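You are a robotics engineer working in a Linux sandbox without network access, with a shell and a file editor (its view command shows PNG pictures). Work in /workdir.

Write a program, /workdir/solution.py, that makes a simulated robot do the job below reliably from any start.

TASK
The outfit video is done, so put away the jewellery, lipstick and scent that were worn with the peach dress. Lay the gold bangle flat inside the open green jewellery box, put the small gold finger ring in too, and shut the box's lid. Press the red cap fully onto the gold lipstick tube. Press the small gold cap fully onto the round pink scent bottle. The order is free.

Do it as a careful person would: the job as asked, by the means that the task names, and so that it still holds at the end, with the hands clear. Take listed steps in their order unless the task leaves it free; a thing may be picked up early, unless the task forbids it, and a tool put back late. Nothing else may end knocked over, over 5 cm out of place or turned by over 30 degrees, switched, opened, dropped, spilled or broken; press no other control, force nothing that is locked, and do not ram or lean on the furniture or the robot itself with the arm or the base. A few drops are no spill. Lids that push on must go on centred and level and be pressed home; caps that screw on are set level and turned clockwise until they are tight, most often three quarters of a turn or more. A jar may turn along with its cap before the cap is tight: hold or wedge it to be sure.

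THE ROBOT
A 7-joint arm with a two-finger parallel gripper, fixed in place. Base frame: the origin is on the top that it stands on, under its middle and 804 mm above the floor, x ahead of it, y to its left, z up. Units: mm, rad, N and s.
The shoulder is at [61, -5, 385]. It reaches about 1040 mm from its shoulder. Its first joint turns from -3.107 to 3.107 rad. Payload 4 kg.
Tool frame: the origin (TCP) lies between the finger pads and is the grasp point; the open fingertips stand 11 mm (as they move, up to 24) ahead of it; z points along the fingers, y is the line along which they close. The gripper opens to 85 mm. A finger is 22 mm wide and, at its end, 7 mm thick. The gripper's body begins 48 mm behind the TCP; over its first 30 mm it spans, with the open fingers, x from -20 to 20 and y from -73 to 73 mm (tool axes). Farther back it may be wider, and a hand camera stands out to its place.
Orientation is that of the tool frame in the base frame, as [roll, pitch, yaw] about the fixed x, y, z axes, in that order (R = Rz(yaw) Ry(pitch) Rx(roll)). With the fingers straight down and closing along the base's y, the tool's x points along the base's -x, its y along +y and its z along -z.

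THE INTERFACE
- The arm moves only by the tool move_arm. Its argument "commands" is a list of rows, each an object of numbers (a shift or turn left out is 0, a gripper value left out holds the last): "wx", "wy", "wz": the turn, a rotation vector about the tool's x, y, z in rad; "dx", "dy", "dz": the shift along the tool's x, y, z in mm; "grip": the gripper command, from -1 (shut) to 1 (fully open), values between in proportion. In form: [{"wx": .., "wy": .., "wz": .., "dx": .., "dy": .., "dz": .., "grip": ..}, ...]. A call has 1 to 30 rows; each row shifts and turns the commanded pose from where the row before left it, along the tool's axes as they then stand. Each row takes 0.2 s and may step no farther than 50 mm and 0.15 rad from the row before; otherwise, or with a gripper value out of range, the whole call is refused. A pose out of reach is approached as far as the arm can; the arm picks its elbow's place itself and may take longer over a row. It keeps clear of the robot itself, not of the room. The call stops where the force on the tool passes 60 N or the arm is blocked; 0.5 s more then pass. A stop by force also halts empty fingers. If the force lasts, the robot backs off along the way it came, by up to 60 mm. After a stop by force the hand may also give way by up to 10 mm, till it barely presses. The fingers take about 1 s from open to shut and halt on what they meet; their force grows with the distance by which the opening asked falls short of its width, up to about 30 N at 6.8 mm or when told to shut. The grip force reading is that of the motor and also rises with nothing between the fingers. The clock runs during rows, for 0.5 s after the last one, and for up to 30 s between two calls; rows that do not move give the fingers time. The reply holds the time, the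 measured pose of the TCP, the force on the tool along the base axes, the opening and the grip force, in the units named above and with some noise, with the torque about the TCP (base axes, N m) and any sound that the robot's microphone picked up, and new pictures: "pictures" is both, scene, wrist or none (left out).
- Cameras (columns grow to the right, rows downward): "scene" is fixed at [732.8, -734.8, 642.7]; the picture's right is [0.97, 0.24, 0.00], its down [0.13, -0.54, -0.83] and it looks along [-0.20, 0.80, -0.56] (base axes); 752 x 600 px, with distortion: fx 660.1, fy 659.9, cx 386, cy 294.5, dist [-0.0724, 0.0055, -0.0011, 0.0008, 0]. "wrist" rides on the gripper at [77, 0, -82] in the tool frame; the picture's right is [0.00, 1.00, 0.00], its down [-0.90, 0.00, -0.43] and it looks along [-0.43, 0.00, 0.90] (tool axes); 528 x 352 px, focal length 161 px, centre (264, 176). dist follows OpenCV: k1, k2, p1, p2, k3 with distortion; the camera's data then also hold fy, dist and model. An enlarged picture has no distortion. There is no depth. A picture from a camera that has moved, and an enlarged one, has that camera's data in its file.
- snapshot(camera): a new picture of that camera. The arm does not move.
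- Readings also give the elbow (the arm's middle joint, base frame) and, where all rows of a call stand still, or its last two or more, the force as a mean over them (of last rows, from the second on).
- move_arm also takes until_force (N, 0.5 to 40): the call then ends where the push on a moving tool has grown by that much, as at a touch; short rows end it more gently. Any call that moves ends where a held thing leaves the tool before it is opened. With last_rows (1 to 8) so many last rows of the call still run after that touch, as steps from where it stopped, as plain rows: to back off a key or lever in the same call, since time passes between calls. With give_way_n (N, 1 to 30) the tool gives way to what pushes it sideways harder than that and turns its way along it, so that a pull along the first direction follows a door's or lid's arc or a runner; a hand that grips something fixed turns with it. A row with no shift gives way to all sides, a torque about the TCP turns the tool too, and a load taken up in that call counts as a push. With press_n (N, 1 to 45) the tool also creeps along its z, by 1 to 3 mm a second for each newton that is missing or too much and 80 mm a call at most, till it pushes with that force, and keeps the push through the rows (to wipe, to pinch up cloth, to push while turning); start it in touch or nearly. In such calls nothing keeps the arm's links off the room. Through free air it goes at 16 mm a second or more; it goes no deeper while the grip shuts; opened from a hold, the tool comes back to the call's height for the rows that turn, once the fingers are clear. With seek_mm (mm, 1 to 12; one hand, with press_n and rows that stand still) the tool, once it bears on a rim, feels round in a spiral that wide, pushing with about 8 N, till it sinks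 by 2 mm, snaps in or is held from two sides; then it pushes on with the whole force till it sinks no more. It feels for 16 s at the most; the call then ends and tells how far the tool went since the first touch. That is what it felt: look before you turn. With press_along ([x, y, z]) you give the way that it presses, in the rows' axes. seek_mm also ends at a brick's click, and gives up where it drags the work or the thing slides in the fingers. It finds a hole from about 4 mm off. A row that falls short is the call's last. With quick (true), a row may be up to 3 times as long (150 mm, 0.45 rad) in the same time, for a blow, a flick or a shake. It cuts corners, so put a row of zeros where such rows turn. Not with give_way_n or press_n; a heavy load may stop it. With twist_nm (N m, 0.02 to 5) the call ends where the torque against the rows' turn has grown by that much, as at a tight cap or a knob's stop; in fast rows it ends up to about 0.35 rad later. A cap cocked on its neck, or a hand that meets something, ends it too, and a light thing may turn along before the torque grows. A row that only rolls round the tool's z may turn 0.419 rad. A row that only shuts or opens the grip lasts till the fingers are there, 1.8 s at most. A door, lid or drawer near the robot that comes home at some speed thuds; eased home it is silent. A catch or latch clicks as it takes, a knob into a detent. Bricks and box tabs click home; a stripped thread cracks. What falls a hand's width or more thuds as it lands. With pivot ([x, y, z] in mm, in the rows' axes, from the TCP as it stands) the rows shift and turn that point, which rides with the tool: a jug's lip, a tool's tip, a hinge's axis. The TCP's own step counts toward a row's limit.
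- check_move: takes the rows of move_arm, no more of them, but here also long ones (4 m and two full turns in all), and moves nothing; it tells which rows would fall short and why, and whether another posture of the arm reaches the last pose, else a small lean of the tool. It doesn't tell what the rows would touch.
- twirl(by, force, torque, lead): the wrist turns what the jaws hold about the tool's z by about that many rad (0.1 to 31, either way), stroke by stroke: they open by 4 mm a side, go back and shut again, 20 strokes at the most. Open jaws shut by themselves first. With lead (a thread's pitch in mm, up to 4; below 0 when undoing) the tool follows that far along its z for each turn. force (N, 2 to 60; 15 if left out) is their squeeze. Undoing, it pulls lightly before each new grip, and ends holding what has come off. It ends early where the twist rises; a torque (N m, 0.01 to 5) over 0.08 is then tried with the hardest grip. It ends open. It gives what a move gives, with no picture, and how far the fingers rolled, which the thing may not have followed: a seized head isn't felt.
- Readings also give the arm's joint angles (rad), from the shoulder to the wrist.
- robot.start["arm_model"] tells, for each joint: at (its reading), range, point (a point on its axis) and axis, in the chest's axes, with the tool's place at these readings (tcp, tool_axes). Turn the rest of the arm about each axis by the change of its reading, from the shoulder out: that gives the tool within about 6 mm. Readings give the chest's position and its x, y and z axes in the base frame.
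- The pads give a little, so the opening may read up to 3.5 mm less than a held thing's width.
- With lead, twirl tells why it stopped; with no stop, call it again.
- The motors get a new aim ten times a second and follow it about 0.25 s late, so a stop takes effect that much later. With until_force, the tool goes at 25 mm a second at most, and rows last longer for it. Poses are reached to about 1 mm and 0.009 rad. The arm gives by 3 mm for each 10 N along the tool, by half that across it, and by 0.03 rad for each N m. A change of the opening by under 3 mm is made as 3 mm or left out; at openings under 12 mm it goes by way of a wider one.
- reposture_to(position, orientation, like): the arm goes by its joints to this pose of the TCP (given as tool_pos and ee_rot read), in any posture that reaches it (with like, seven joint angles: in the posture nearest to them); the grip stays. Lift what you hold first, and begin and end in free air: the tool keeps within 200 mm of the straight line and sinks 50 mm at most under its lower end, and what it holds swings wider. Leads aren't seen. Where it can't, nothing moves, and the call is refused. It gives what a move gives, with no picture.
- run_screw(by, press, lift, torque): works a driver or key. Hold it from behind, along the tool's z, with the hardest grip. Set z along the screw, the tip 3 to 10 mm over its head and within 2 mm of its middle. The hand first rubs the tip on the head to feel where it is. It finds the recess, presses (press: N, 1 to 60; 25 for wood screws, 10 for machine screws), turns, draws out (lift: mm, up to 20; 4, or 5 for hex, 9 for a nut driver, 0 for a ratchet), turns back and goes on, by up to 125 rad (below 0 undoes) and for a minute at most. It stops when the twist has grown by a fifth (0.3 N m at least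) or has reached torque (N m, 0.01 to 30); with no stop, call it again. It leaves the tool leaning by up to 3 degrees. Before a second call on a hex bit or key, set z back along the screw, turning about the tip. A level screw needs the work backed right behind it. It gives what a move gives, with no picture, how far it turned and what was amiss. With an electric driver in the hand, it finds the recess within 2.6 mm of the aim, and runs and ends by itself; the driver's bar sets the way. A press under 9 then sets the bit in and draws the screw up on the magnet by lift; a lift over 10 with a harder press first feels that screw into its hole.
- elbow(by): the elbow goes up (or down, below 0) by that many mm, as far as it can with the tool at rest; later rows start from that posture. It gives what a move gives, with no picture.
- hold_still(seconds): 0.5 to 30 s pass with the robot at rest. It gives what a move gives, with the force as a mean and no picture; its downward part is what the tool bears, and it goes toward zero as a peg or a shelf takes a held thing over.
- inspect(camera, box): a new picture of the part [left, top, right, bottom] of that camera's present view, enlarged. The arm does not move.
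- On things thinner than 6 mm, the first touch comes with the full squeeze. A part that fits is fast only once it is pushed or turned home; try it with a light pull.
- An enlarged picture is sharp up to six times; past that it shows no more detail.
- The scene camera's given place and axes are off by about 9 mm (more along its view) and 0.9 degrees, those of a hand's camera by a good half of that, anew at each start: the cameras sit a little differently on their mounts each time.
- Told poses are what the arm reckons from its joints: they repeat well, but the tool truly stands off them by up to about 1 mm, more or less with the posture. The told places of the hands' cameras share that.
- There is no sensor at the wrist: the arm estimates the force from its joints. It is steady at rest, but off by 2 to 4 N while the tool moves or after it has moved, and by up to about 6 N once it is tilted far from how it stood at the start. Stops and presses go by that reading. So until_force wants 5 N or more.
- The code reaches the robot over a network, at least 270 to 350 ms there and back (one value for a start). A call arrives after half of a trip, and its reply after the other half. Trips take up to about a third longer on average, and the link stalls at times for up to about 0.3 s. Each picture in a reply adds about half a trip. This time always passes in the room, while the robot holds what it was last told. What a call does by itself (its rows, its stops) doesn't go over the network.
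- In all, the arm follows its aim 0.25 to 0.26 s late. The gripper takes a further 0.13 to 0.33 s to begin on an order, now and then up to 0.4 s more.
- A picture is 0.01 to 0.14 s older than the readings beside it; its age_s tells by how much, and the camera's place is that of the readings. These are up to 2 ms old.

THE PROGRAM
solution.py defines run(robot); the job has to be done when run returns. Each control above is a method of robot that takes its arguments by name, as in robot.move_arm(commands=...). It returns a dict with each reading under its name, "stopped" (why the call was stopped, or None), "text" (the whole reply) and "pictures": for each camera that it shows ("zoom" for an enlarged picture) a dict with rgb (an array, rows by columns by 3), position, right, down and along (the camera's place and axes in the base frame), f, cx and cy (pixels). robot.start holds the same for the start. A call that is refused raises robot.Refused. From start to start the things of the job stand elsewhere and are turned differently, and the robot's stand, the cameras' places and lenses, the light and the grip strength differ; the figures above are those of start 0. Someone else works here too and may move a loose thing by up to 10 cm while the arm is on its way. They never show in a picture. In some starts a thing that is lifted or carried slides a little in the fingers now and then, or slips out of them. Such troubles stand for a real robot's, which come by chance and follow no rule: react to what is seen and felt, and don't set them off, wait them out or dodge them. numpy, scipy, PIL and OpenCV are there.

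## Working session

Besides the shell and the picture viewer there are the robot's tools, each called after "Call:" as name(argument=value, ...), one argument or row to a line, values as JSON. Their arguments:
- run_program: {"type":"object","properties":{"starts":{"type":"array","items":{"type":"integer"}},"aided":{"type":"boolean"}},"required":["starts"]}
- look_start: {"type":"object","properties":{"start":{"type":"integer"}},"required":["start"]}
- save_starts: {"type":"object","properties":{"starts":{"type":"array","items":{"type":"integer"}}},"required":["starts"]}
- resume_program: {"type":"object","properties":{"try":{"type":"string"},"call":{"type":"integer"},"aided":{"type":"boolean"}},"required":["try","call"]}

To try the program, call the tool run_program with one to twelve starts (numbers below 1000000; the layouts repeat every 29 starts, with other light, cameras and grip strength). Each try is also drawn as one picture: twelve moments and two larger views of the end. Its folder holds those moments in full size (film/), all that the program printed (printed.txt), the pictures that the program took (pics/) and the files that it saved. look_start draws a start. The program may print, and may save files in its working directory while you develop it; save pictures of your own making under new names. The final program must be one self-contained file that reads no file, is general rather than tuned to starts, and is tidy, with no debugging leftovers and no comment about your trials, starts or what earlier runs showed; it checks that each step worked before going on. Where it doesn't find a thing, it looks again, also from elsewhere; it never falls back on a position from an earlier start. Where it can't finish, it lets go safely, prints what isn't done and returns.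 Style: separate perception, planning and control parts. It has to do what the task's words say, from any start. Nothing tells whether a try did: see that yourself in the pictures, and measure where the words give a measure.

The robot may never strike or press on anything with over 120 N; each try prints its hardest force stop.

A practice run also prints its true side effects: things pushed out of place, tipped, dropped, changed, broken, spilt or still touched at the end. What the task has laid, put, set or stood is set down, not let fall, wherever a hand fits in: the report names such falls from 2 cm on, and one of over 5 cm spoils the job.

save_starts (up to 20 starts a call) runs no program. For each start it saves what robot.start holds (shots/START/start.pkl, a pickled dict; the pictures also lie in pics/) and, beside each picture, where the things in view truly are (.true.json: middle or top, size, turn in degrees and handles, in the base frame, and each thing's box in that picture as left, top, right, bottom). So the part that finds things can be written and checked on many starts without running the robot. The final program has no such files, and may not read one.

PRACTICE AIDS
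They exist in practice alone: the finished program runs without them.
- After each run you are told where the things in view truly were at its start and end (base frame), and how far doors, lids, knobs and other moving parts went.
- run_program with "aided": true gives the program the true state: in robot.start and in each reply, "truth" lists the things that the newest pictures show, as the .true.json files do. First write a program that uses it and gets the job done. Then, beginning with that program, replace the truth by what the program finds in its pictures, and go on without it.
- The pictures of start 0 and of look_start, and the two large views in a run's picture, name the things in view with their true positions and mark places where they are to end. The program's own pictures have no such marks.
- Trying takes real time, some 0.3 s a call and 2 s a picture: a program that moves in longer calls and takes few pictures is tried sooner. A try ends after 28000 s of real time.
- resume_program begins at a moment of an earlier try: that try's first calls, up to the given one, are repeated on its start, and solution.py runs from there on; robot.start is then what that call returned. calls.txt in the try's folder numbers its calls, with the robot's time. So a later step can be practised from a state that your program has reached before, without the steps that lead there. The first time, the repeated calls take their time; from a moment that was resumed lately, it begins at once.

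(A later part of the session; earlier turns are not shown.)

```bash
cd /workdir; cat src/d_cameras.py src/f_control.py
```

```text
def guesses_for(name, z, lid=LID_OPEN):
    """The attitudes in which a thing may stand on a surface at height z."""
    if name == BOX:
        return [Thing(name, level(UP * z, yaw), lid) for yaw in np.radians(np.arange(0, 360, 15))]
    return [Thing(name, level(UP * z))]


def fallen_guesses(name, z, box):
    """The attitudes in which a thing may have come to rest after a fall; `box` is the box, if near."""
    def resting(R, height):
        thing = Thing(name, Pose(np.zeros(3), R))
        return thing.shifted(UP * (height - thing.points()[:, 2].min()))

    if name in SOCKETS:
        attitudes = [np.eye(3)] + [turn(bearing(yaw) * np.pi / 2) for yaw in np.radians(np.arange(0, 180, 15))]
        return [resting(R, z + height) for R in attitudes for height in ((0, LID_TOP) if box else (0,))]
    guesses = [resting(np.eye(3), z + height) for height in ((0, BOX_FLOOR, BOX_HEIGHT) if box else (0,))]
    if box:
        guesses += [resting(turn(box.pose.R @ bearing(side) * lean), z + BOX_FLOOR / 2)
                    for side in np.radians((0, 90, 180, 270)) for lean in (0.65, 1.0)]
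    return guesses


def within_reach(point, margin=0.0):
    """Whether a place lies on the part of the table that the arm works on."""
    distance = flat_distance(point, SHOULDER)
    slack = margin / max(distance, 1.0)
    return 140 - margin < distance < 1090 + margin and -0.9 - slack < azimuth(point) < 2.15 + slack


def unexplained(view, others):
    """The view's colour maps without what the other things account for."""
    colours = {colour: likeness.copy() for colour, likeness in view.colours.items()}
    for other in others:
        if view.pose.local(other.points())[:, 2].min() > 20:
            spread = 2 * int(np.ceil(4 * view.f / view.depth(other.middle))) + 1
            for colour, mask in paint(view, other, np.zeros(2), tuple(view.size)).items():
                colours[colour][cv2.dilate(mask.astype(np.uint8), np.ones((spread, spread))) > 0] = 0
    return colours


def candidates(view, guesses, others, allowed=within_reach):
    """Where a thing may be in a view, the likeliest place first."""
    return [thing for score, thing in detect(view, unexplained(view, others), guesses, allowed) if score > 0.3]


def survey(view, z):
    """For each thing its candidates in one view; each thing's best accounts for its colours."""
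    found = {}
    for name in SHAPES:
        found[name] = candidates(view, guesses_for(name, z), [things[0] for things in found.values() if things])
    return found


def screens_of(things):
    """Point sets of the box's walls and lid, which may hide other things."""
    return [frame.apply(block(low, high)) for thing in things if thing.name == BOX for frame, low, high in thing.blocks()]


def rate(views, thing, others, slack, height_slack, tilt_slack=0.0):
    """The thing fitted to the views near where it is thought to be, and a merit that is over 0 if it is there."""
    view = views[-1]
    reach = int(slack * view.f / view.depth(thing.middle)) + 1
    score, matched = match(view, unexplained(view, others), thing, reach)
    if thing.name == BOX:
        result = fit(views, matched, (8, 8, height_slack, 0, 0, 0.1, 0.1), 10)
        return min(result.support - 0.4, score - 0.25), result.thing
    freedom = (4, 4, height_slack, tilt_slack, tilt_slack, 0.2 * (abs(thing.axis[2]) < 0.95))
    result = fit(views, matched if score > 0.25 else thing, freedom, 3, screens_of(others))
    return min(3 * (result.support - 0.5), result.support + score - 0.85), result.thing


def confirm(views, thing, others, slack, height_slack):
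    """The thing fitted to the views; None if they do not show it near where it is thought to be."""
    merit, fitted = rate(views, thing, others, slack, height_slack)
    return fitted if merit > 0 else None


def hollowness(view, cap, height):
    """How much darker the end of a cap at that height is in its middle than at its rim, and how squarely it is seen."""
    def brightness(*radii):
        pixels = view.project(cap.pose.apply(lathe(*((radius, height) for radius in radii))))[None].astype(np.float32)
        return np.median(cv2.remap(view.rgb.max(axis=2), pixels[..., 0], pixels[..., 1], cv2.INTER_LINEAR))

    toward = view.pose.p - cap.middle
    facing = cap.axis @ toward / np.linalg.norm(toward) * (1 if height else -1)
    return 1 - brightness(3, 5, 6.5) / (max(brightness(cap.radius - 0.7), brightness(cap.radius - 1.2)) + 1.0), facing


def interpret(views, place, guesses, others):
    """How a fallen thing lies near a place, of all the guesses; None if none fits the views."""
    def rated(guess):
        middle = views[-1].at_height(views[-1].project(place), guess.middle[2])
        return rate(views, guess.shifted(middle - guess.middle), others, 12, *((3, 0.2) if guess.name in HOOPS else (0.5,)))

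    merit, thing = max(map(rated, guesses), key=lambda pair: pair[0])
    if merit <= 0:
        return None
    if thing.name in SOCKETS:
        (hollow, _), height = max(((hollowness(view, thing, height), height) for view in views for height in (0, thing.height)),
                                  key=lambda pair: pair[0][1])
        if (hollow > 0.25) == (height > 0):
            thing = thing.nudged(np.concatenate([np.zeros(3), np.pi * thing.pose.R[:, 0], [0]]))
    return thing


def outline_shift(view, thing, other):
    """How far apart the outlines of a thing at two poses are, across the line of sight."""
    ways = np.array([bearing(angle)[:2] for angle in np.linspace(0, 2 * np.pi, 12, endpoint=False)])
    first, second = ((view.project(each.points()) @ ways.T).max(0) for each in (thing, other))
    return np.abs(first - second).max() * view.depth(thing.middle) / view.f


def clutter_in(view, z, known, hand):
    """Places on the table at which the view shows edges that neither the known things nor the hand explain."""
    scale = view.f / max(view.pose.p[2] - z, 50)
    light = np.log(cv2.GaussianBlur(view.rgb.astype(np.float32), (0, 0), max(1.0, 1.2 * scale)) + 12)
    slope = np.hypot(*np.gradient(light, axis=(0, 1))).max(axis=2) * scale
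    explained = np.zeros(slope.shape, np.uint8)
    for thing in known:
        if view.pose.local(thing.points())[:, 2].min() > 20:
            for mask in paint(view, thing, np.zeros(2), tuple(view.size)).values():
                explained[mask] = 1
    for point in hand[view.pose.local(hand)[:, 2] > 20]:
        cv2.circle(explained, tuple(np.round(view.project(point)).astype(int).tolist()), int(view.f * 5 / view.depth(point)), 1, -1)
    spread = 2 * int(7 * scale) + 1
    rows, columns = np.nonzero((slope > 0.035) & (cv2.dilate(explained, np.ones((spread, spread))) == 0))
    every = max(1, len(rows) // 1500)
    places = [view.at_height(pixel, z) for pixel in zip(columns[::every], rows[::every])]
    return np.array([place[:2] for place in places if place is not None]).reshape(-1, 2)


def solve_mount(sightings, point):
    """From (view, pixel) pairs of one point: how the camera sits off its told pose, the point, the misses."""
    spread = np.array([30, 30, 10, 5, 5, 8, 0.01, 0.01, 0.01])

    def unpack(values):
        shift, place, twist = np.split(values * spread, 3)
        return Pose(place, turn(twist)), point + shift

    def misses(values):
        mount, moved = unpack(values)
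        return np.array([(view.placed(view.pose @ mount).project(moved) - pixel) * view.depth(point) / view.f
                         for view, pixel in sightings])

    values = np.zeros(9)
    for tolerance in (2.0, 0.3):
        values = least_squares(lambda v: np.append(misses(v) / tolerance, v), values, loss="cauchy").x
    return *unpack(values), np.linalg.norm(misses(values), axis=1)


class Cameras:
    """Takes pictures and hands them on as Views, with the hand camera's measured mount allowed for."""

    def __init__(self, robot):
        self.robot = robot
        self.whole = {name: View.of(picture) for name, picture in robot.start["pictures"].items()}
        self.told_seat = tool_pose(robot.start).inverse() @ self.whole["wrist"].pose
        self.mount = ORIGIN

    @property
    def seat(self):
        """The hand camera's pose in the tool frame."""
        return self.told_seat @ self.mount

    def enlarged(self, camera, corner, size):
        box = [int(value) for value in (*corner, *(corner + size))]
        view = View.of(self.robot.inspect(camera=camera, box=box)["pictures"]["zoom"])
        return view.placed(view.pose @ self.mount) if camera == "wrist" else view

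    def overview(self, camera):
        """All that a camera sees, in finer detail than its plain picture."""
        whole = self.whole[camera].size
        part = np.round(whole * 0.55).astype(int)
        corners = itertools.product(*((0, rest) for rest in whole - part))
        return View.joined([self.enlarged(camera, np.array(corner), part) for corner in corners])

    def close_up(self, tool, point, radius):
        """The hand camera's view of a ball about a point, with the tool standing at `tool`."""
        whole = self.whole["wrist"].placed(tool @ self.seat)
        share = np.clip(2.3 * whole.f * radius / max(whole.depth(point), 20) / whole.size[1], 1 / 6, 1)
        size = np.round(whole.size * share).astype(int)
        return self.enlarged("wrist", np.clip(np.round(whole.project(point) - size / 2), 0, whole.size - size), size)


# ======================================================================================
# Control
# ======================================================================================

TOUCH = 7.0               # the least push that the arm's force reading tells from its own errors
PRESS_LIMIT = 38.0


class Arm:
    """Moves the tool. Every move is reckoned from the pose last measured."""

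    def __init__(self, robot):
        self.robot = robot
        self.reading = robot.start

    @property
    def pose(self):
        return tool_pose(self.reading)

    @property
    def twist(self):
        """The hand's twist, counted past a half turn the way that the wrist is wound."""
        joints = self.reading["joint angles"]
        wound = joints[4] + joints[6]
        twist = twist_of(self.pose)
        return twist - 2 * np.pi * np.sign(twist) if abs(twist) > 2 and twist * wound < 0 else twist

    @property
    def opening(self):
        return self.reading["grip_width"]

    @property
    def push(self):
        """The force with which things push the tool up."""
        return self.reading["ft_force"][2]

    @property
    def sound(self):
        return str(self.reading.get("heard") or "")

    def follow(self, poses, step=45.0, **options):
        """Go through the poses in turn; tells why the arm stopped early, or None."""
        rows, last = [], self.pose
        for pose in poses:
            for point in between(last, pose, step):
                shift, swing = last.local(point.p), Rotation.from_matrix(last.R.T @ point.R).as_rotvec()
                rows.append(dict(zip(("dx", "dy", "dz", "wx", "wy", "wz"), map(float, (*shift, *swing)))))
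                last = point
        for first in range(0, len(rows), 30):
            self.reading = self.robot.move_arm(commands=rows[first:first + 30], **options)
            if self.reading["stopped"]:
                return self.reading["stopped"]
        return None

    def go(self, poses, step=45.0):
        """Go through poses in free air."""
        stopped = self.follow(poses, step)
        if not stopped and np.linalg.norm(self.pose.p - poses[-1].p) > 3:
            stopped = self.follow(poses[-1:], step)
        if stopped:
            raise Setback(f"the arm stopped: {stopped}")
        if np.linalg.norm(self.pose.p - poses[-1].p) > 12:
            raise Setback("the arm fell short")

    def settle(self, goal, tolerance, tries=5):
        """Correct the tool's place until it is level with the goal to within the tolerance."""
        for _ in range(tries):
            if flat_distance(self.pose.p, goal.p) < tolerance and abs(self.pose.p[2] - goal.p[2]) < 1.2 \
                    and angle_between(self.pose.R, goal.R) < 0.012:
                break
            self.go([goal])

    def feel(self, goal, step=5.0):
        """Go toward a pose until something is touched; tells whether it was."""
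        return self.follow([goal], step, until_force=TOUCH) is not None

    def unwind(self):
        """Go high up and into the posture that the planning takes for granted: elbow up, wrist not flipped."""
        joints = self.reading["joint angles"]
        if abs(joints[2]) < 0.5 and abs(joints[4]) < 0.7 and joints[5] > 0:
            return
        self.follow([self.pose.shifted(UP * max(0, 340 - self.pose.p[2]))])
        angle = float(np.clip(azimuth(self.pose.p), -0.4, 1.3))
        self.reading = self.robot.reposture_to(position=table_place(480, angle, 360).tolist(), orientation=[np.pi, 0.0, angle],
                                               like=[angle, 0.45, 0.0, 1.45, 0.0, 1.25, 0.0])

    def grip(self, opening):
        self.reading = self.robot.move_arm(commands=[{"grip": float(np.clip(opening / 42.5 - 1, -1, 1))}])

    def step_down(self, line, depth):
        """Move the aim down by `depth`, and sideways back onto the upright line through a pose."""
        pose = self.pose
        shift = np.append(np.clip(line.p[:2] - pose.p[:2], -1.5, 1.5), -depth)
        return self.follow([Pose(pose.p + shift, line.R)])

    def press(self, line, rim, home):
        """Lower a held cap along an upright line; `rim` and `home` are the tool's heights at those places.

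        Tells how it ended: "home", "rim" where the cap caught on the rim, or "stuck".
        """
        idle = self.push
        for _ in range(45):
            z, force = self.pose.p[2], self.push - idle
            if "snap" in self.sound:
                return "home"
            if force > TOUCH and z > rim - 3:
                return "rim"
            if force > PRESS_LIMIT or z < home - 5:
                break
            if self.step_down(line, 1.6 if z > rim - 3 or z < home + 4 else 3.0):
                break
        return "stuck"
```

```bash
cd /workdir; cat src/e_planning.py
```

```text
# ======================================================================================
# Planning
# ======================================================================================

SHOULDER = np.array([60.0, 0.0, 385.0])
UPPER_ARM, FOREARM, WRIST_TO_TCP = 420.8, 314.4, 309.5
STAND = [(ORIGIN, np.array([-135.0, -140.0, -10.0]), np.array([130.0, 265.0, 102.0])),
         (ORIGIN, np.array([-70.0, -70.0, 0.0]), np.array([125.0, 70.0, 450.0])),
         (ORIGIN, np.array([-115.0, 135.0, 0.0]), np.array([-15.0, 235.0, 1200.0]))]
CLUTTER_HEIGHT = 80.0     # what else lies about on the table is taken to be lower than this
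PAD_HALF = 11.0
SPINS = np.radians(np.arange(0, 360, 15))


def attitude(heading, tilt=0.0):
    """Fingers down with the camera toward `heading`, then leaned so that they point that way by `tilt`."""
    return turn(UP * heading) @ turn([0, -tilt, 0]) @ np.diag([1.0, -1.0, -1.0])


def heading_of(R):
    return np.arctan2(R[0, 1], -R[1, 1])


def azimuth(point):
    return np.arctan2(point[1] - SHOULDER[1], point[0] - SHOULDER[0])


def table_place(distance, angle, z):
    """The place at a distance and an azimuth from the arm's upright axis."""
    return SHOULDER * [1, 1, 0] + distance * bearing(angle) + UP * z


def wrist_of(pose):
    return pose.p - WRIST_TO_TCP * pose.R[:, 2]


def twist_of(pose):
    """How far the hand is turned from having its camera on the side away from the robot."""
    return wrap(heading_of(pose.R) - azimuth(wrist_of(pose)))


def stretch(pose):
    """How near the arm is to its limits of reach at a pose: 0 when at ease, infinite beyond them."""
    wrist = wrist_of(pose)
    span, out = np.linalg.norm(wrist - SHOULDER), flat_distance(wrist, SHOULDER)
    if not 260 < span < 722 or out < 200:
        return np.inf
    slope = np.arctan2(wrist[2] - SHOULDER[2], out) - np.arccos((FOREARM ** 2 + span ** 2 - UPPER_ARM ** 2) / (2 * FOREARM * span))
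    along, under = (pose.R[:, 2] @ (bearing(azimuth(wrist)) * np.cos(a) + UP * np.sin(a)) for a in (slope, slope - np.pi / 2))
    if along < np.cos(1.9):
        return np.inf
    # A wrist that straightens may flip over, and then has less room to turn.
    return (max(0, span - 660) / 45) ** 2 + (max(0, 300 - span) / 30) ** 2 + 2.5 * max(0, 0.45 - under)


def strain(pose):
    """The cost of working at a pose."""
    twist = abs(twist_of(pose))
    return stretch(pose) + 0.15 * twist ** 2 + 4 * max(0, twist - 2.55) if twist < 2.88 else np.inf


def fingertip(opening):
    """How far the fingertips stand ahead of the TCP."""
    return float(np.interp(opening, [0, 15, 25, 40, 60, 85], [23.9, 24.0, 23.8, 22.4, 18.8, 11.0]))


def surface(low, high, step):
    """Points on the faces of a block."""
    axes = [np.linspace(a, b, int(np.ceil((b - a) / step)) + 1) for a, b in zip(low, high)]
    grid = np.array(list(itertools.product(*axes)))
    return grid[np.any(np.isclose(grid, low) | np.isclose(grid, high), axis=1)]


@lru_cache(maxsize=None)
def hand_points(opening):
    """Points on the hand, in the tool frame."""
    tip, pad, knuckle = fingertip(opening), opening / 2, 63 + opening / 9
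    finger = np.array([(11, pad, tip - 38), (11, pad, tip), (11, pad + 7.5, tip), (11, pad + 7.5, tip - 6),
                       (11, pad + 14, tip - 9), (11, pad + 20, tip - 33), (14, pad + 32, tip - 45),
                       (20, knuckle, -56), (20, knuckle, -92)])
    edge = np.vstack([np.linspace(a, b, int(np.linalg.norm(b - a) / 6) + 2) for a, b in zip(finger, finger[1:])])
    fingers = [edge * [x, y, 1] for x in (-1, 0, 1) for y in (-1, 1)]
    body = lathe((22, -45), (30, -62), (39, -75), (39, -100), (42, -120), (49, -140), (49, -165), (49, -200))[::2]
    fittings = [surface((64, -18, -120), (108, 18, -74), 13), surface((30, -50, -167), (82, 50, -132), 20),
                surface((-60, -20, -123), (-38, 20, -85), 14)]
    return np.vstack([*fingers, body, *fittings])


class Room:
    """What the hand has to keep clear of: the table, blocks that stand for things, and unknown clutter."""

    def __init__(self, table, blocks, clutter=()):
        self.table = table
        self.blocks = [(frame @ level((low + high) / 2), (high - low) / 2) for frame, low, high in blocks]
        self.clutter = cKDTree(clutter) if len(clutter) else None

    @classmethod
    def among(cls, table, things, clutter=()):
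        return cls(table, STAND + [part for thing in things for part in thing.blocks()], clutter)

    def gaps(self, points):
        """For each of a stack of point sets its distance from the nearest block, up to 30."""
        cloud = points.reshape(-1, 3)
        low, high, gaps = cloud.min(0), cloud.max(0), np.full(len(cloud), 30.0)
        for frame, half in self.blocks:
            extent = np.abs(frame.R) @ half + 30
            if np.all((frame.p + extent > low) & (frame.p - extent < high)):
                near = np.flatnonzero(cloud[:, 2] < frame.p[2] + extent[2])
                beyond = np.abs(frame.local(cloud[near])) - half
                x, y, z = beyond.T
                outside = np.sqrt(np.maximum(x, 0) ** 2 + np.maximum(y, 0) ** 2 + np.maximum(z, 0) ** 2)
                gaps[near] = np.minimum(gaps[near], outside)
        return gaps.reshape(points.shape[:-1]).min(-1)

    def risk(self, poses, body, wanted=14.0):
        """The cost of bringing the body to these poses; infinite if it would touch something."""
        first = poses[0].apply(body)
        if first[:, 2].min() < self.table - 1.5 or self.gaps(first) < 1.0:
            return np.inf
        gap = self.gaps(np.array([pose.apply(body) for pose in poses])).min()
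        if gap < 1.0:
            return np.inf
        low = first[first[:, 2] < self.table + CLUTTER_HEIGHT]
        crowding = 0.0
        if self.clutter is not None and len(low):
            crowding = np.mean(np.clip(1 - self.clutter.query(low[:, :2])[0] / 25, 0, 1) ** 2)
        headroom = first[body[:, 2] < -50, 2].min() - self.table
        return 4 * max(0, 1 - gap / wanted) ** 2 + 4 * max(0, 1 - headroom / 35) ** 2 + 8 * crowding


def cheapest(options, surcharge):
    """Of (cost, option) pairs the one whose cost and surcharge are least: (total, option)."""
    best = (np.inf, None)
    for cost, option in sorted(options, key=lambda pair: pair[0]):
        if cost >= best[0]:
            break
        total = cost + surcharge(option)
        if total < best[0]:
            best = (total, option)
    return best


def between(start, goal, step):
    """Poses along the straight way from one pose to another, without the first."""
    swing = Rotation.from_matrix(goal.R @ start.R.T).as_rotvec()
    count = max(1, int(np.ceil(max(np.linalg.norm(goal.p - start.p) / step, np.linalg.norm(swing) / 0.13))))
    return [Pose(start.p + share * (goal.p - start.p), turn(share * swing) @ start.R)
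            for share in np.arange(1, count + 1) / count]


def sweep(start, twist, goal, detour, turning, leaning):
    """Poses that take the hand round the robot, `detour` aside; `turning` and `leaning` time its turns."""
    def polar(pose):
        return np.array([flat_distance(pose.p, SHOULDER), azimuth(pose.p), pose.p[2]])

    def lean(pose):
        return attitude(heading_of(pose.R)).T @ pose.R

    def heading(pose, twist):
        return twist + wrap(azimuth(wrist_of(pose)) - azimuth(pose.p))

    first, last = polar(start), polar(goal)
    headings = heading(start, twist), heading(goal, twist_of(goal))
    swing = Rotation.from_matrix(lean(start).T @ lean(goal)).as_rotvec()
    length = np.linalg.norm((last - first) * [1, max(first[0], last[0]), 1])
    aside = np.cross(UP, goal.p - start.p) * detour / max(flat_distance(goal.p, start.p), 1.0)
    count = int((length + 2 * abs(detour)) / 30 + (abs(headings[1] - headings[0]) + np.linalg.norm(swing)) / 0.12) + 1
    poses = []
    for share in np.arange(1, count + 1) / count:
        distance, angle, z = first + share * (last - first)
        turned, leaned = (np.interp(share, timing, (0, 1)) for timing in (turning, leaning))
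        R = attitude(angle + headings[0] + turned * (headings[1] - headings[0])) @ lean(start) @ turn(leaned * swing)
        poses.append(Pose(table_place(distance, angle, z) + aside * np.sin(np.pi * share), R))
    return poses


def outside(box, points):
    """How far each point lies beside the box, seen from above."""
    return np.linalg.norm(np.maximum(np.abs(box.pose.local(points)[..., :2]) - BOX_HALF, 0), axis=-1)


def plan_route(start, twist, goal, body, room, shun=None):
    """A way up from `start`, across above the clutter, and down to `goal`; as low as is safe.

    It goes round the box `shun` rather than over it, so that nothing can fall onto that.
    """
    def raised(pose, height, slanted):
        rise = max(0.0, room.table + height - pose.apply(body)[:, 2].min())
        return pose.shifted(rise * (pose.R[:, 2] / min(pose.R[2, 2], -0.5) if slanted else UP))

    def build(height, slanted, *manner):
        top, far = raised(start, height, slanted), raised(goal, height, slanted)
        return between(start, top, 15), sweep(top, twist, far, *manner), between(far, goal, 15)

    def surcharge(option):
        up, across, down = build(*option)
        poses = up + across + down
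        effort = max(stretch(pose) for pose in across + down) + min(max(stretch(pose) for pose in up), 3.0)
        if effort == np.inf:
            return np.inf
        points = np.array([pose.apply(body) for pose in poses])
        gaps = room.gaps(points)
        if gaps.min() < min(1.0, ends.min() - 0.5):
            return np.inf
        sag = max(0.0, room.table + CLUTTER_HEIGHT - points[len(up):len(up) + len(across), :, 2].min())
        wanted = np.concatenate([np.full(len(up), ends[0]), np.full(len(across), 20), np.full(len(down), ends[1])])
        cost = 0.2 * effort + sag / 5 + np.max(np.minimum(wanted, 20) - gaps).clip(0) / 3
        if shun:
            margins = outside(shun, np.array([pose.p for pose in (start, goal, *across)]))
            cost += max(0, min(50, *margins[:2]) - margins[2:].min()) / 10
        return cost

    ends = room.gaps(np.array([start.apply(body), goal.apply(body)]))
    timings = [(0, 1), (0, 0.4), (0.6, 1)]
    detours = (0, 50, -50, 100, -100, 160, -160) if shun else (0,)
    options = [(rise / 80 + 0.2 * slanted + abs(detour) / 120 + 0.15 * (turning != (0, 1)) + 0.15 * (leaning != (0, 1)),
                (CLUTTER_HEIGHT + 6 + rise, slanted, detour, turning, leaning))
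               for rise, slanted, detour, turning, leaning
               in itertools.product((0, 30, 65, 110, 160), (False, True), detours, timings, timings)]
    _, option = cheapest(options, surcharge)
    if option is None:
        raise Setback("there is no clear way for the hand")
    up, across, down = build(*option)
    return [up[-1], *across, down[-1]]


def plan_views(point, distance, shifts, seat, body, room, like=None, slant=0.38, avoid=()):
    """Poses, `shifts` apart sideways, from which the hand camera sees a point past the fingers.

    They keep to the orientation `like`, or else look at about `slant` from the vertical; and they keep
    the camera away from the places in `avoid`.
    """
    sight = turn([0, -0.2, 0]) @ UP
    attitudes = [attitude(azimuth(point) + spin, tilt) for spin in SPINS[::2] for tilt in np.radians(np.arange(-30, 61, 10))]
    options = []
    for R in attitudes + ([] if like is None else [like]):
        ray = R @ sight
        for extra in (0, 30, 60, 100):
            eye = point - (distance + extra) * ray
            poses = [Pose(eye + shift * R[:, 1] - R @ seat.p, R) for shift in shifts]
            off = abs(np.arccos(-ray[2]) - slant) * 3 + 0.5 * abs(twist_of(poses[0])) if like is None else angle_between(R, like) * 3
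            stale = sum(max(0, 4 - np.linalg.norm(eye - place) / 40) for place in avoid)
            options.append((max(map(strain, poses)) + off + stale + extra / 60, poses))

    def surcharge(poses):
        if min(pose.apply(body)[:, 2].min() for pose in poses) < room.table + CLUTTER_HEIGHT + 5:
            return np.inf
        lines = np.array([np.linspace(point + UP * 25, pose.apply(seat.p), 40) for pose in poses])
        return room.risk(poses, body, 30) + max(0, 15 - room.gaps(lines).min()) / 4

    _, poses = cheapest(options, surcharge)
    if poses is None:
        raise Setback("there is no place to look from")
    return poses


def calibration_poses(point, seat, room):
    """Poses that show a point to the hand camera from many sides and in many parts of its picture."""
    poses = []
    for twist, tilt, seen_at in [(-1.7, 0, (10, 0, 200)), (-1.7, 0, (40, 0, 330)), (0, 0, (40, 0, 330)),
                                 (1.7, 0, (40, 0, 330)), (1.7, 0, (10, 0, 200)), (0, 0, (10, 0, 190)),
                                 (0, 0, (110, 90, 200)), (0, 0, (110, -90, 200)), (0, 0.45, (0, 0, 220)),
                                 (0, -0.25, (110, 0, 190)), (-0.9, 0.3, (60, 0, 230)), (0.9, 0.3, (60, 0, 230))]:
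        R = attitude(azimuth(point) + twist, tilt)
        for rise in (0, 50):
            pose = Pose(point - R @ seen_at + UP * rise, R)
            line = np.linspace(point + UP * 25, pose.apply(seat.p), 40)
            if strain(pose) + room.risk([pose], hand_points(30), 30) < 4 and room.gaps(line) > 10:
                poses.append(pose)
                break
    return poses


@dataclass(frozen=True)
class Hold:
    """How a thing is gripped."""
    width: float          # between the pads
    opening: float        # to go round the thing
    height: float         # of the pads' lowest corner above the thing's foot
    sides: tuple          # how far beside the thing's middle the grip may lie
    tilts: tuple          # in degrees
    tilt_cost: float


HOLDS = {BANGLE: Hold(5.6, 22, 0.2, (-32.2, 32.2), (0, 8, -8, 16, -16, 24, 32), 10.0),
         RING: Hold(24.4, 38, 0.2, (0,), (0, 8, -8, 16, -16, 24, 32), 15.0),
         RED_CAP: Hold(19.2, 35, 13.0, (0,), tuple(range(-20, 71, 5)), 1.5),
         GOLD_CAP: Hold(21.0, 37, 5.0, (0,), tuple(range(-20, 71, 5)), 1.5)}


def grips_for(name):
    """(cost, pose of the tool in the thing's frame) for each way to hold a thing."""
    hold, grips = HOLDS[name], []
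    for tilt, side in itertools.product(np.radians(hold.tilts), hold.sides):
        R, lean = attitude(0, tilt), 1 if tilt >= 0 else -1
        corner = np.array([-lean * PAD_HALF, 0, fingertip(hold.width)])
        # A leaning pad reaches low only near its corner, so the thing is taken nearer to that.
        ahead = PAD_HALF * np.cos(2 * tilt) if name in SOCKETS else max(4, PAD_HALF - 30 * abs(np.sin(tilt)))
        grips.append((hold.tilt_cost * abs(tilt), Pose(np.array([-lean * ahead, side, hold.height]) - R @ corner, R)))
    return grips


@dataclass(frozen=True)
class Visit:
    """A pose at which the hand works, and the one above it from which it comes and to which it returns."""
    pose: Pose
    hover: Pose

    def shifted(self, by):
        return Visit(self.pose.shifted(by), self.hover.shifted(by))

    def shaft(self):
        """Poses on the way out, and on past the hover."""
        return [self.pose.shifted(share * (self.hover.p - self.pose.p)) for share in (0, 0.2, 0.4, 0.6, 0.8, 1, 1.4, 1.8)]


def plan_visit(spots, grip, body, room, rise, slanted):
    """The best Visit that has the tool at `grip` on a round thing at one of the (cost, pose) spots."""
    options = []
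    for (cost, spot), spun in itertools.product(spots, [level(np.zeros(3), spin) @ grip for spin in SPINS]):
        pose = spot @ spun
        if pose.R[2, 2] < -0.25:
            for extra, way in [(0, UP), (0.1, -pose.R[:, 2])][:1 + slanted]:
                visit = Visit(pose, pose.shifted(way * rise))
                options.append((cost + extra + max(strain(pose), strain(visit.hover)) + 5 * abs(pose.R[2, 1]), visit))
    return cheapest(options, lambda visit: room.risk(visit.shaft(), body))


def carried_body(name, grip):
    """Points of the hand, opened enough to let go, and of the thing that it holds at `grip`."""
    return np.vstack([hand_points(release_opening(name)), grip.local(Thing(name, ORIGIN).points()[::3])])


def release_opening(name):
    return max(15, round(HOLDS[name].width + 8))


def plan_placing(name, grip, spots, room):
    """The best Visit that puts a thing held at `grip` at one of the spots: (cost, visit)."""
    rise = 22 + SOCKETS[name].rim - SOCKETS[name].home if name in SOCKETS else BOX_HEIGHT - BOX_FLOOR + 4
    return plan_visit(spots, grip, carried_body(name, grip), room, rise, slanted=False)


def plan_transfer(thing, room, spots, room_at_spots):
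    """The Visits that pick a thing up and, in the same grip, put it at one of the spots."""
    visits = {}

    def surcharge(grip):
        body = hand_points(HOLDS[thing.name].opening)
        cost, pick = plan_visit([(0, thing.pose)], grip, body, room, thing.height + 15, slanted=True)
        more, put = plan_placing(thing.name, grip, spots, room_at_spots) if pick else (0, None)
        visits[id(grip)] = pick, put
        return cost + more

    _, grip = cheapest(grips_for(thing.name), surcharge)
    if grip is None:
        raise Setback(f"the hand cannot take the {thing.name} as it lies")
    return visits[id(grip)]


def plan_gate(hover, load, box, start, body, room):
    """A pose beside the box from which the hand, with the thing `load`, can come in level over the rim."""
    options = []
    for angle in np.radians(np.arange(80, 281, 20)):
        way = box.pose.R @ bearing(angle)
        distance = next(d for d in range(0, 300, 5) if outside(box, load.middle + d * way) > load.radius + 12)
        gate = hover.shifted(distance * way)
        options.append((strain(gate) + (distance + flat_distance(gate.p, start.p)) / 150, gate))

    def surcharge(gate):
        above = gate.shifted(UP * (CLUTTER_HEIGHT - BOX_HEIGHT))
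        return room.risk([gate, above], body) + room.risk(between(gate, hover, 10), body, 4)

    _, gate = cheapest(options, surcharge)
    return gate or hover


def plan_righting(cap, room, spots, steps=3):
    """The next move that brings a fallen cap toward standing on its mouth: (cost, (pick, put)).

    One grip turns it by a quarter at the most, or only takes it to where the arm has the room for that.
    """
    hold = HOLDS[cap.name]
    body, fingers = hand_points(hold.opening), hand_points(round(hold.width))

    def visit(pose):
        return Visit(pose, pose.shifted(UP * 35))

    def effort(pose):
        return max(strain(pose), strain(visit(pose).hover))

    def moves(tilt):
        """The pick at this lean, and the ways to put the cap down again."""
        picks = []
        for heading in headings:
            R = attitude(heading, tilt)
            pose = Pose(cap.middle - R[:, 2] * (fingertip(hold.width) - 5), R)
            pose = pose.shifted(UP * max(0, room.table + 1.5 - pose.apply(fingers)[:, 2].min()))
            picks.append((effort(pose) + 0.5 * abs(tilt), pose))
        cost, pick = cheapest(picks, lambda pose: room.risk(visit(pose).shaft(), body))
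        if pick is None:
            return
        held = replace(cap, pose=pick.inverse() @ cap.pose)
        for lean, spot, heading in itertools.product((tilt - np.pi / 2, tilt, tilt + np.pi / 2), spots, SPINS[::2]):
            R = attitude(heading, lean)
            upward = round((R @ held.axis)[2])
            if -0.6 < lean < 1.1 and upward >= max(cap.axis[2] - 0.1, 2 - steps):
                pose = Pose(spot - R @ held.middle, R)
                lowest = pose.apply(np.vstack([fingers, held.points()]))[:, 2].min()
                pose = pose.shifted(UP * (room.table - lowest))
                way = flat_distance(spot, cap.middle) / 200
                yield cost + effort(pose) + way + 4 * (1 - upward), (pick, pose, replace(cap, pose=pose @ held.pose))

    def surcharge(move):
        _, put, laid = move
        cost = room.risk(visit(put).shaft(), body)
        if laid.axis[2] < 0.7 and cost < np.inf:
            cost += plan_righting(laid, room, [laid.middle], 1 - round(laid.axis[2]))[0] / 2
        return cost

    # A cap that is as long as it is wide can also be taken by its ends.
    quarters = (0, 1, 2, 3) if abs(cap.height - hold.width) < 2 else (0, 2)
    headings = SPINS if abs(cap.axis[2]) > 0.7 else np.arctan2(cap.axis[1], cap.axis[0]) + np.pi / 2 * np.array(quarters)
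    options = [move for tilt in np.radians((-33, 0, 20, 40, 57)) for move in moves(tilt)]
    cost, move = cheapest(options, surcharge)
    return cost, move and (visit(move[0]), visit(move[1]))


def floor_spots(box, other=None):
    """(cost, pose) of places on the box's floor; best in the middle, or round or within the `other` hoop."""
    if other is None:
        options = [(abs(x) / 40 + abs(y) / 25, x, y) for x in (-4, 0) for y in range(-21, 22, 7)]
    else:
        centre = np.clip(box.pose.local(other.middle)[:2], (-8, -20), (4, 20))
        options = [(np.hypot(x, y) / 4, *(centre + (x, y))) for x in (-8, -4, 0) for y in (-8, -4, 0, 4, 8)]
    return [(cost, box.pose @ level((x, y, BOX_FLOOR))) for cost, x, y in options]


def lies_in(thing, box):
    """Whether a hoop lies flat on the box's floor."""
    points = box.pose.local(thing.points())
    return bool(np.all(np.abs(points[:, :2]) < BOX_INNER_HALF + 2) and points[:, 2].max() < BOX_FLOOR + 13)


def plan_closing(box, room):
    """Poses that take the lid from open to shut by its knob; the first is the one above the knob."""
    head = KNOB + UP * 10.5
    lids = [replace(box, lid=angle).lid_pose for angle in np.linspace(box.lid, 0, 21)]
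    slab = Room(0, [(ORIGIN, *box.blocks()[-2][1:])])

    def path(side, first, last, offset):
        upright = box.pose.R @ attitude(0 if side > 0 else np.pi)
        pinch = np.array([-side * offset, 0, fingertip(KNOB_WIDTH) - 5])
        leans = [turn(box.pose.R[:, 1] * lean) @ upright for lean in np.linspace(first, last, len(lids))]
        return [Pose(lid.apply(head) - R @ pinch, R) for lid, R in zip(lids, leans)]

    def surcharge(poses):
        fingers = np.array([lid.local(pose.apply(hand_points(KNOB_WIDTH))) for lid, pose in zip(lids, poses)])
        gap = slab.gaps(fingers).min()
        return np.inf if gap < 0.5 else max(0, 2.5 - gap) + room.risk(poses[::2], hand_points(KNOB_WIDTH + 16))

    options = []
    for side, first, last, offset in itertools.product((1, -1), (0.45, 0.3, 0.15, 0.07, 0), (0, -0.15, -0.3, 0.15), (5, 7)):
        poses = path(side, min(first, box.lid), last, offset)
        options.append((max(map(strain, poses[::4])) + 2 * abs(last) - first + 0.3 * (side < 0) + offset / 5, poses))
    _, poses = cheapest(options, surcharge)
    if poses is None:
        raise Setback("the hand cannot follow the lid")
    return [poses[0].shifted(-45 * poses[0].R[:, 2]), *poses]
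```

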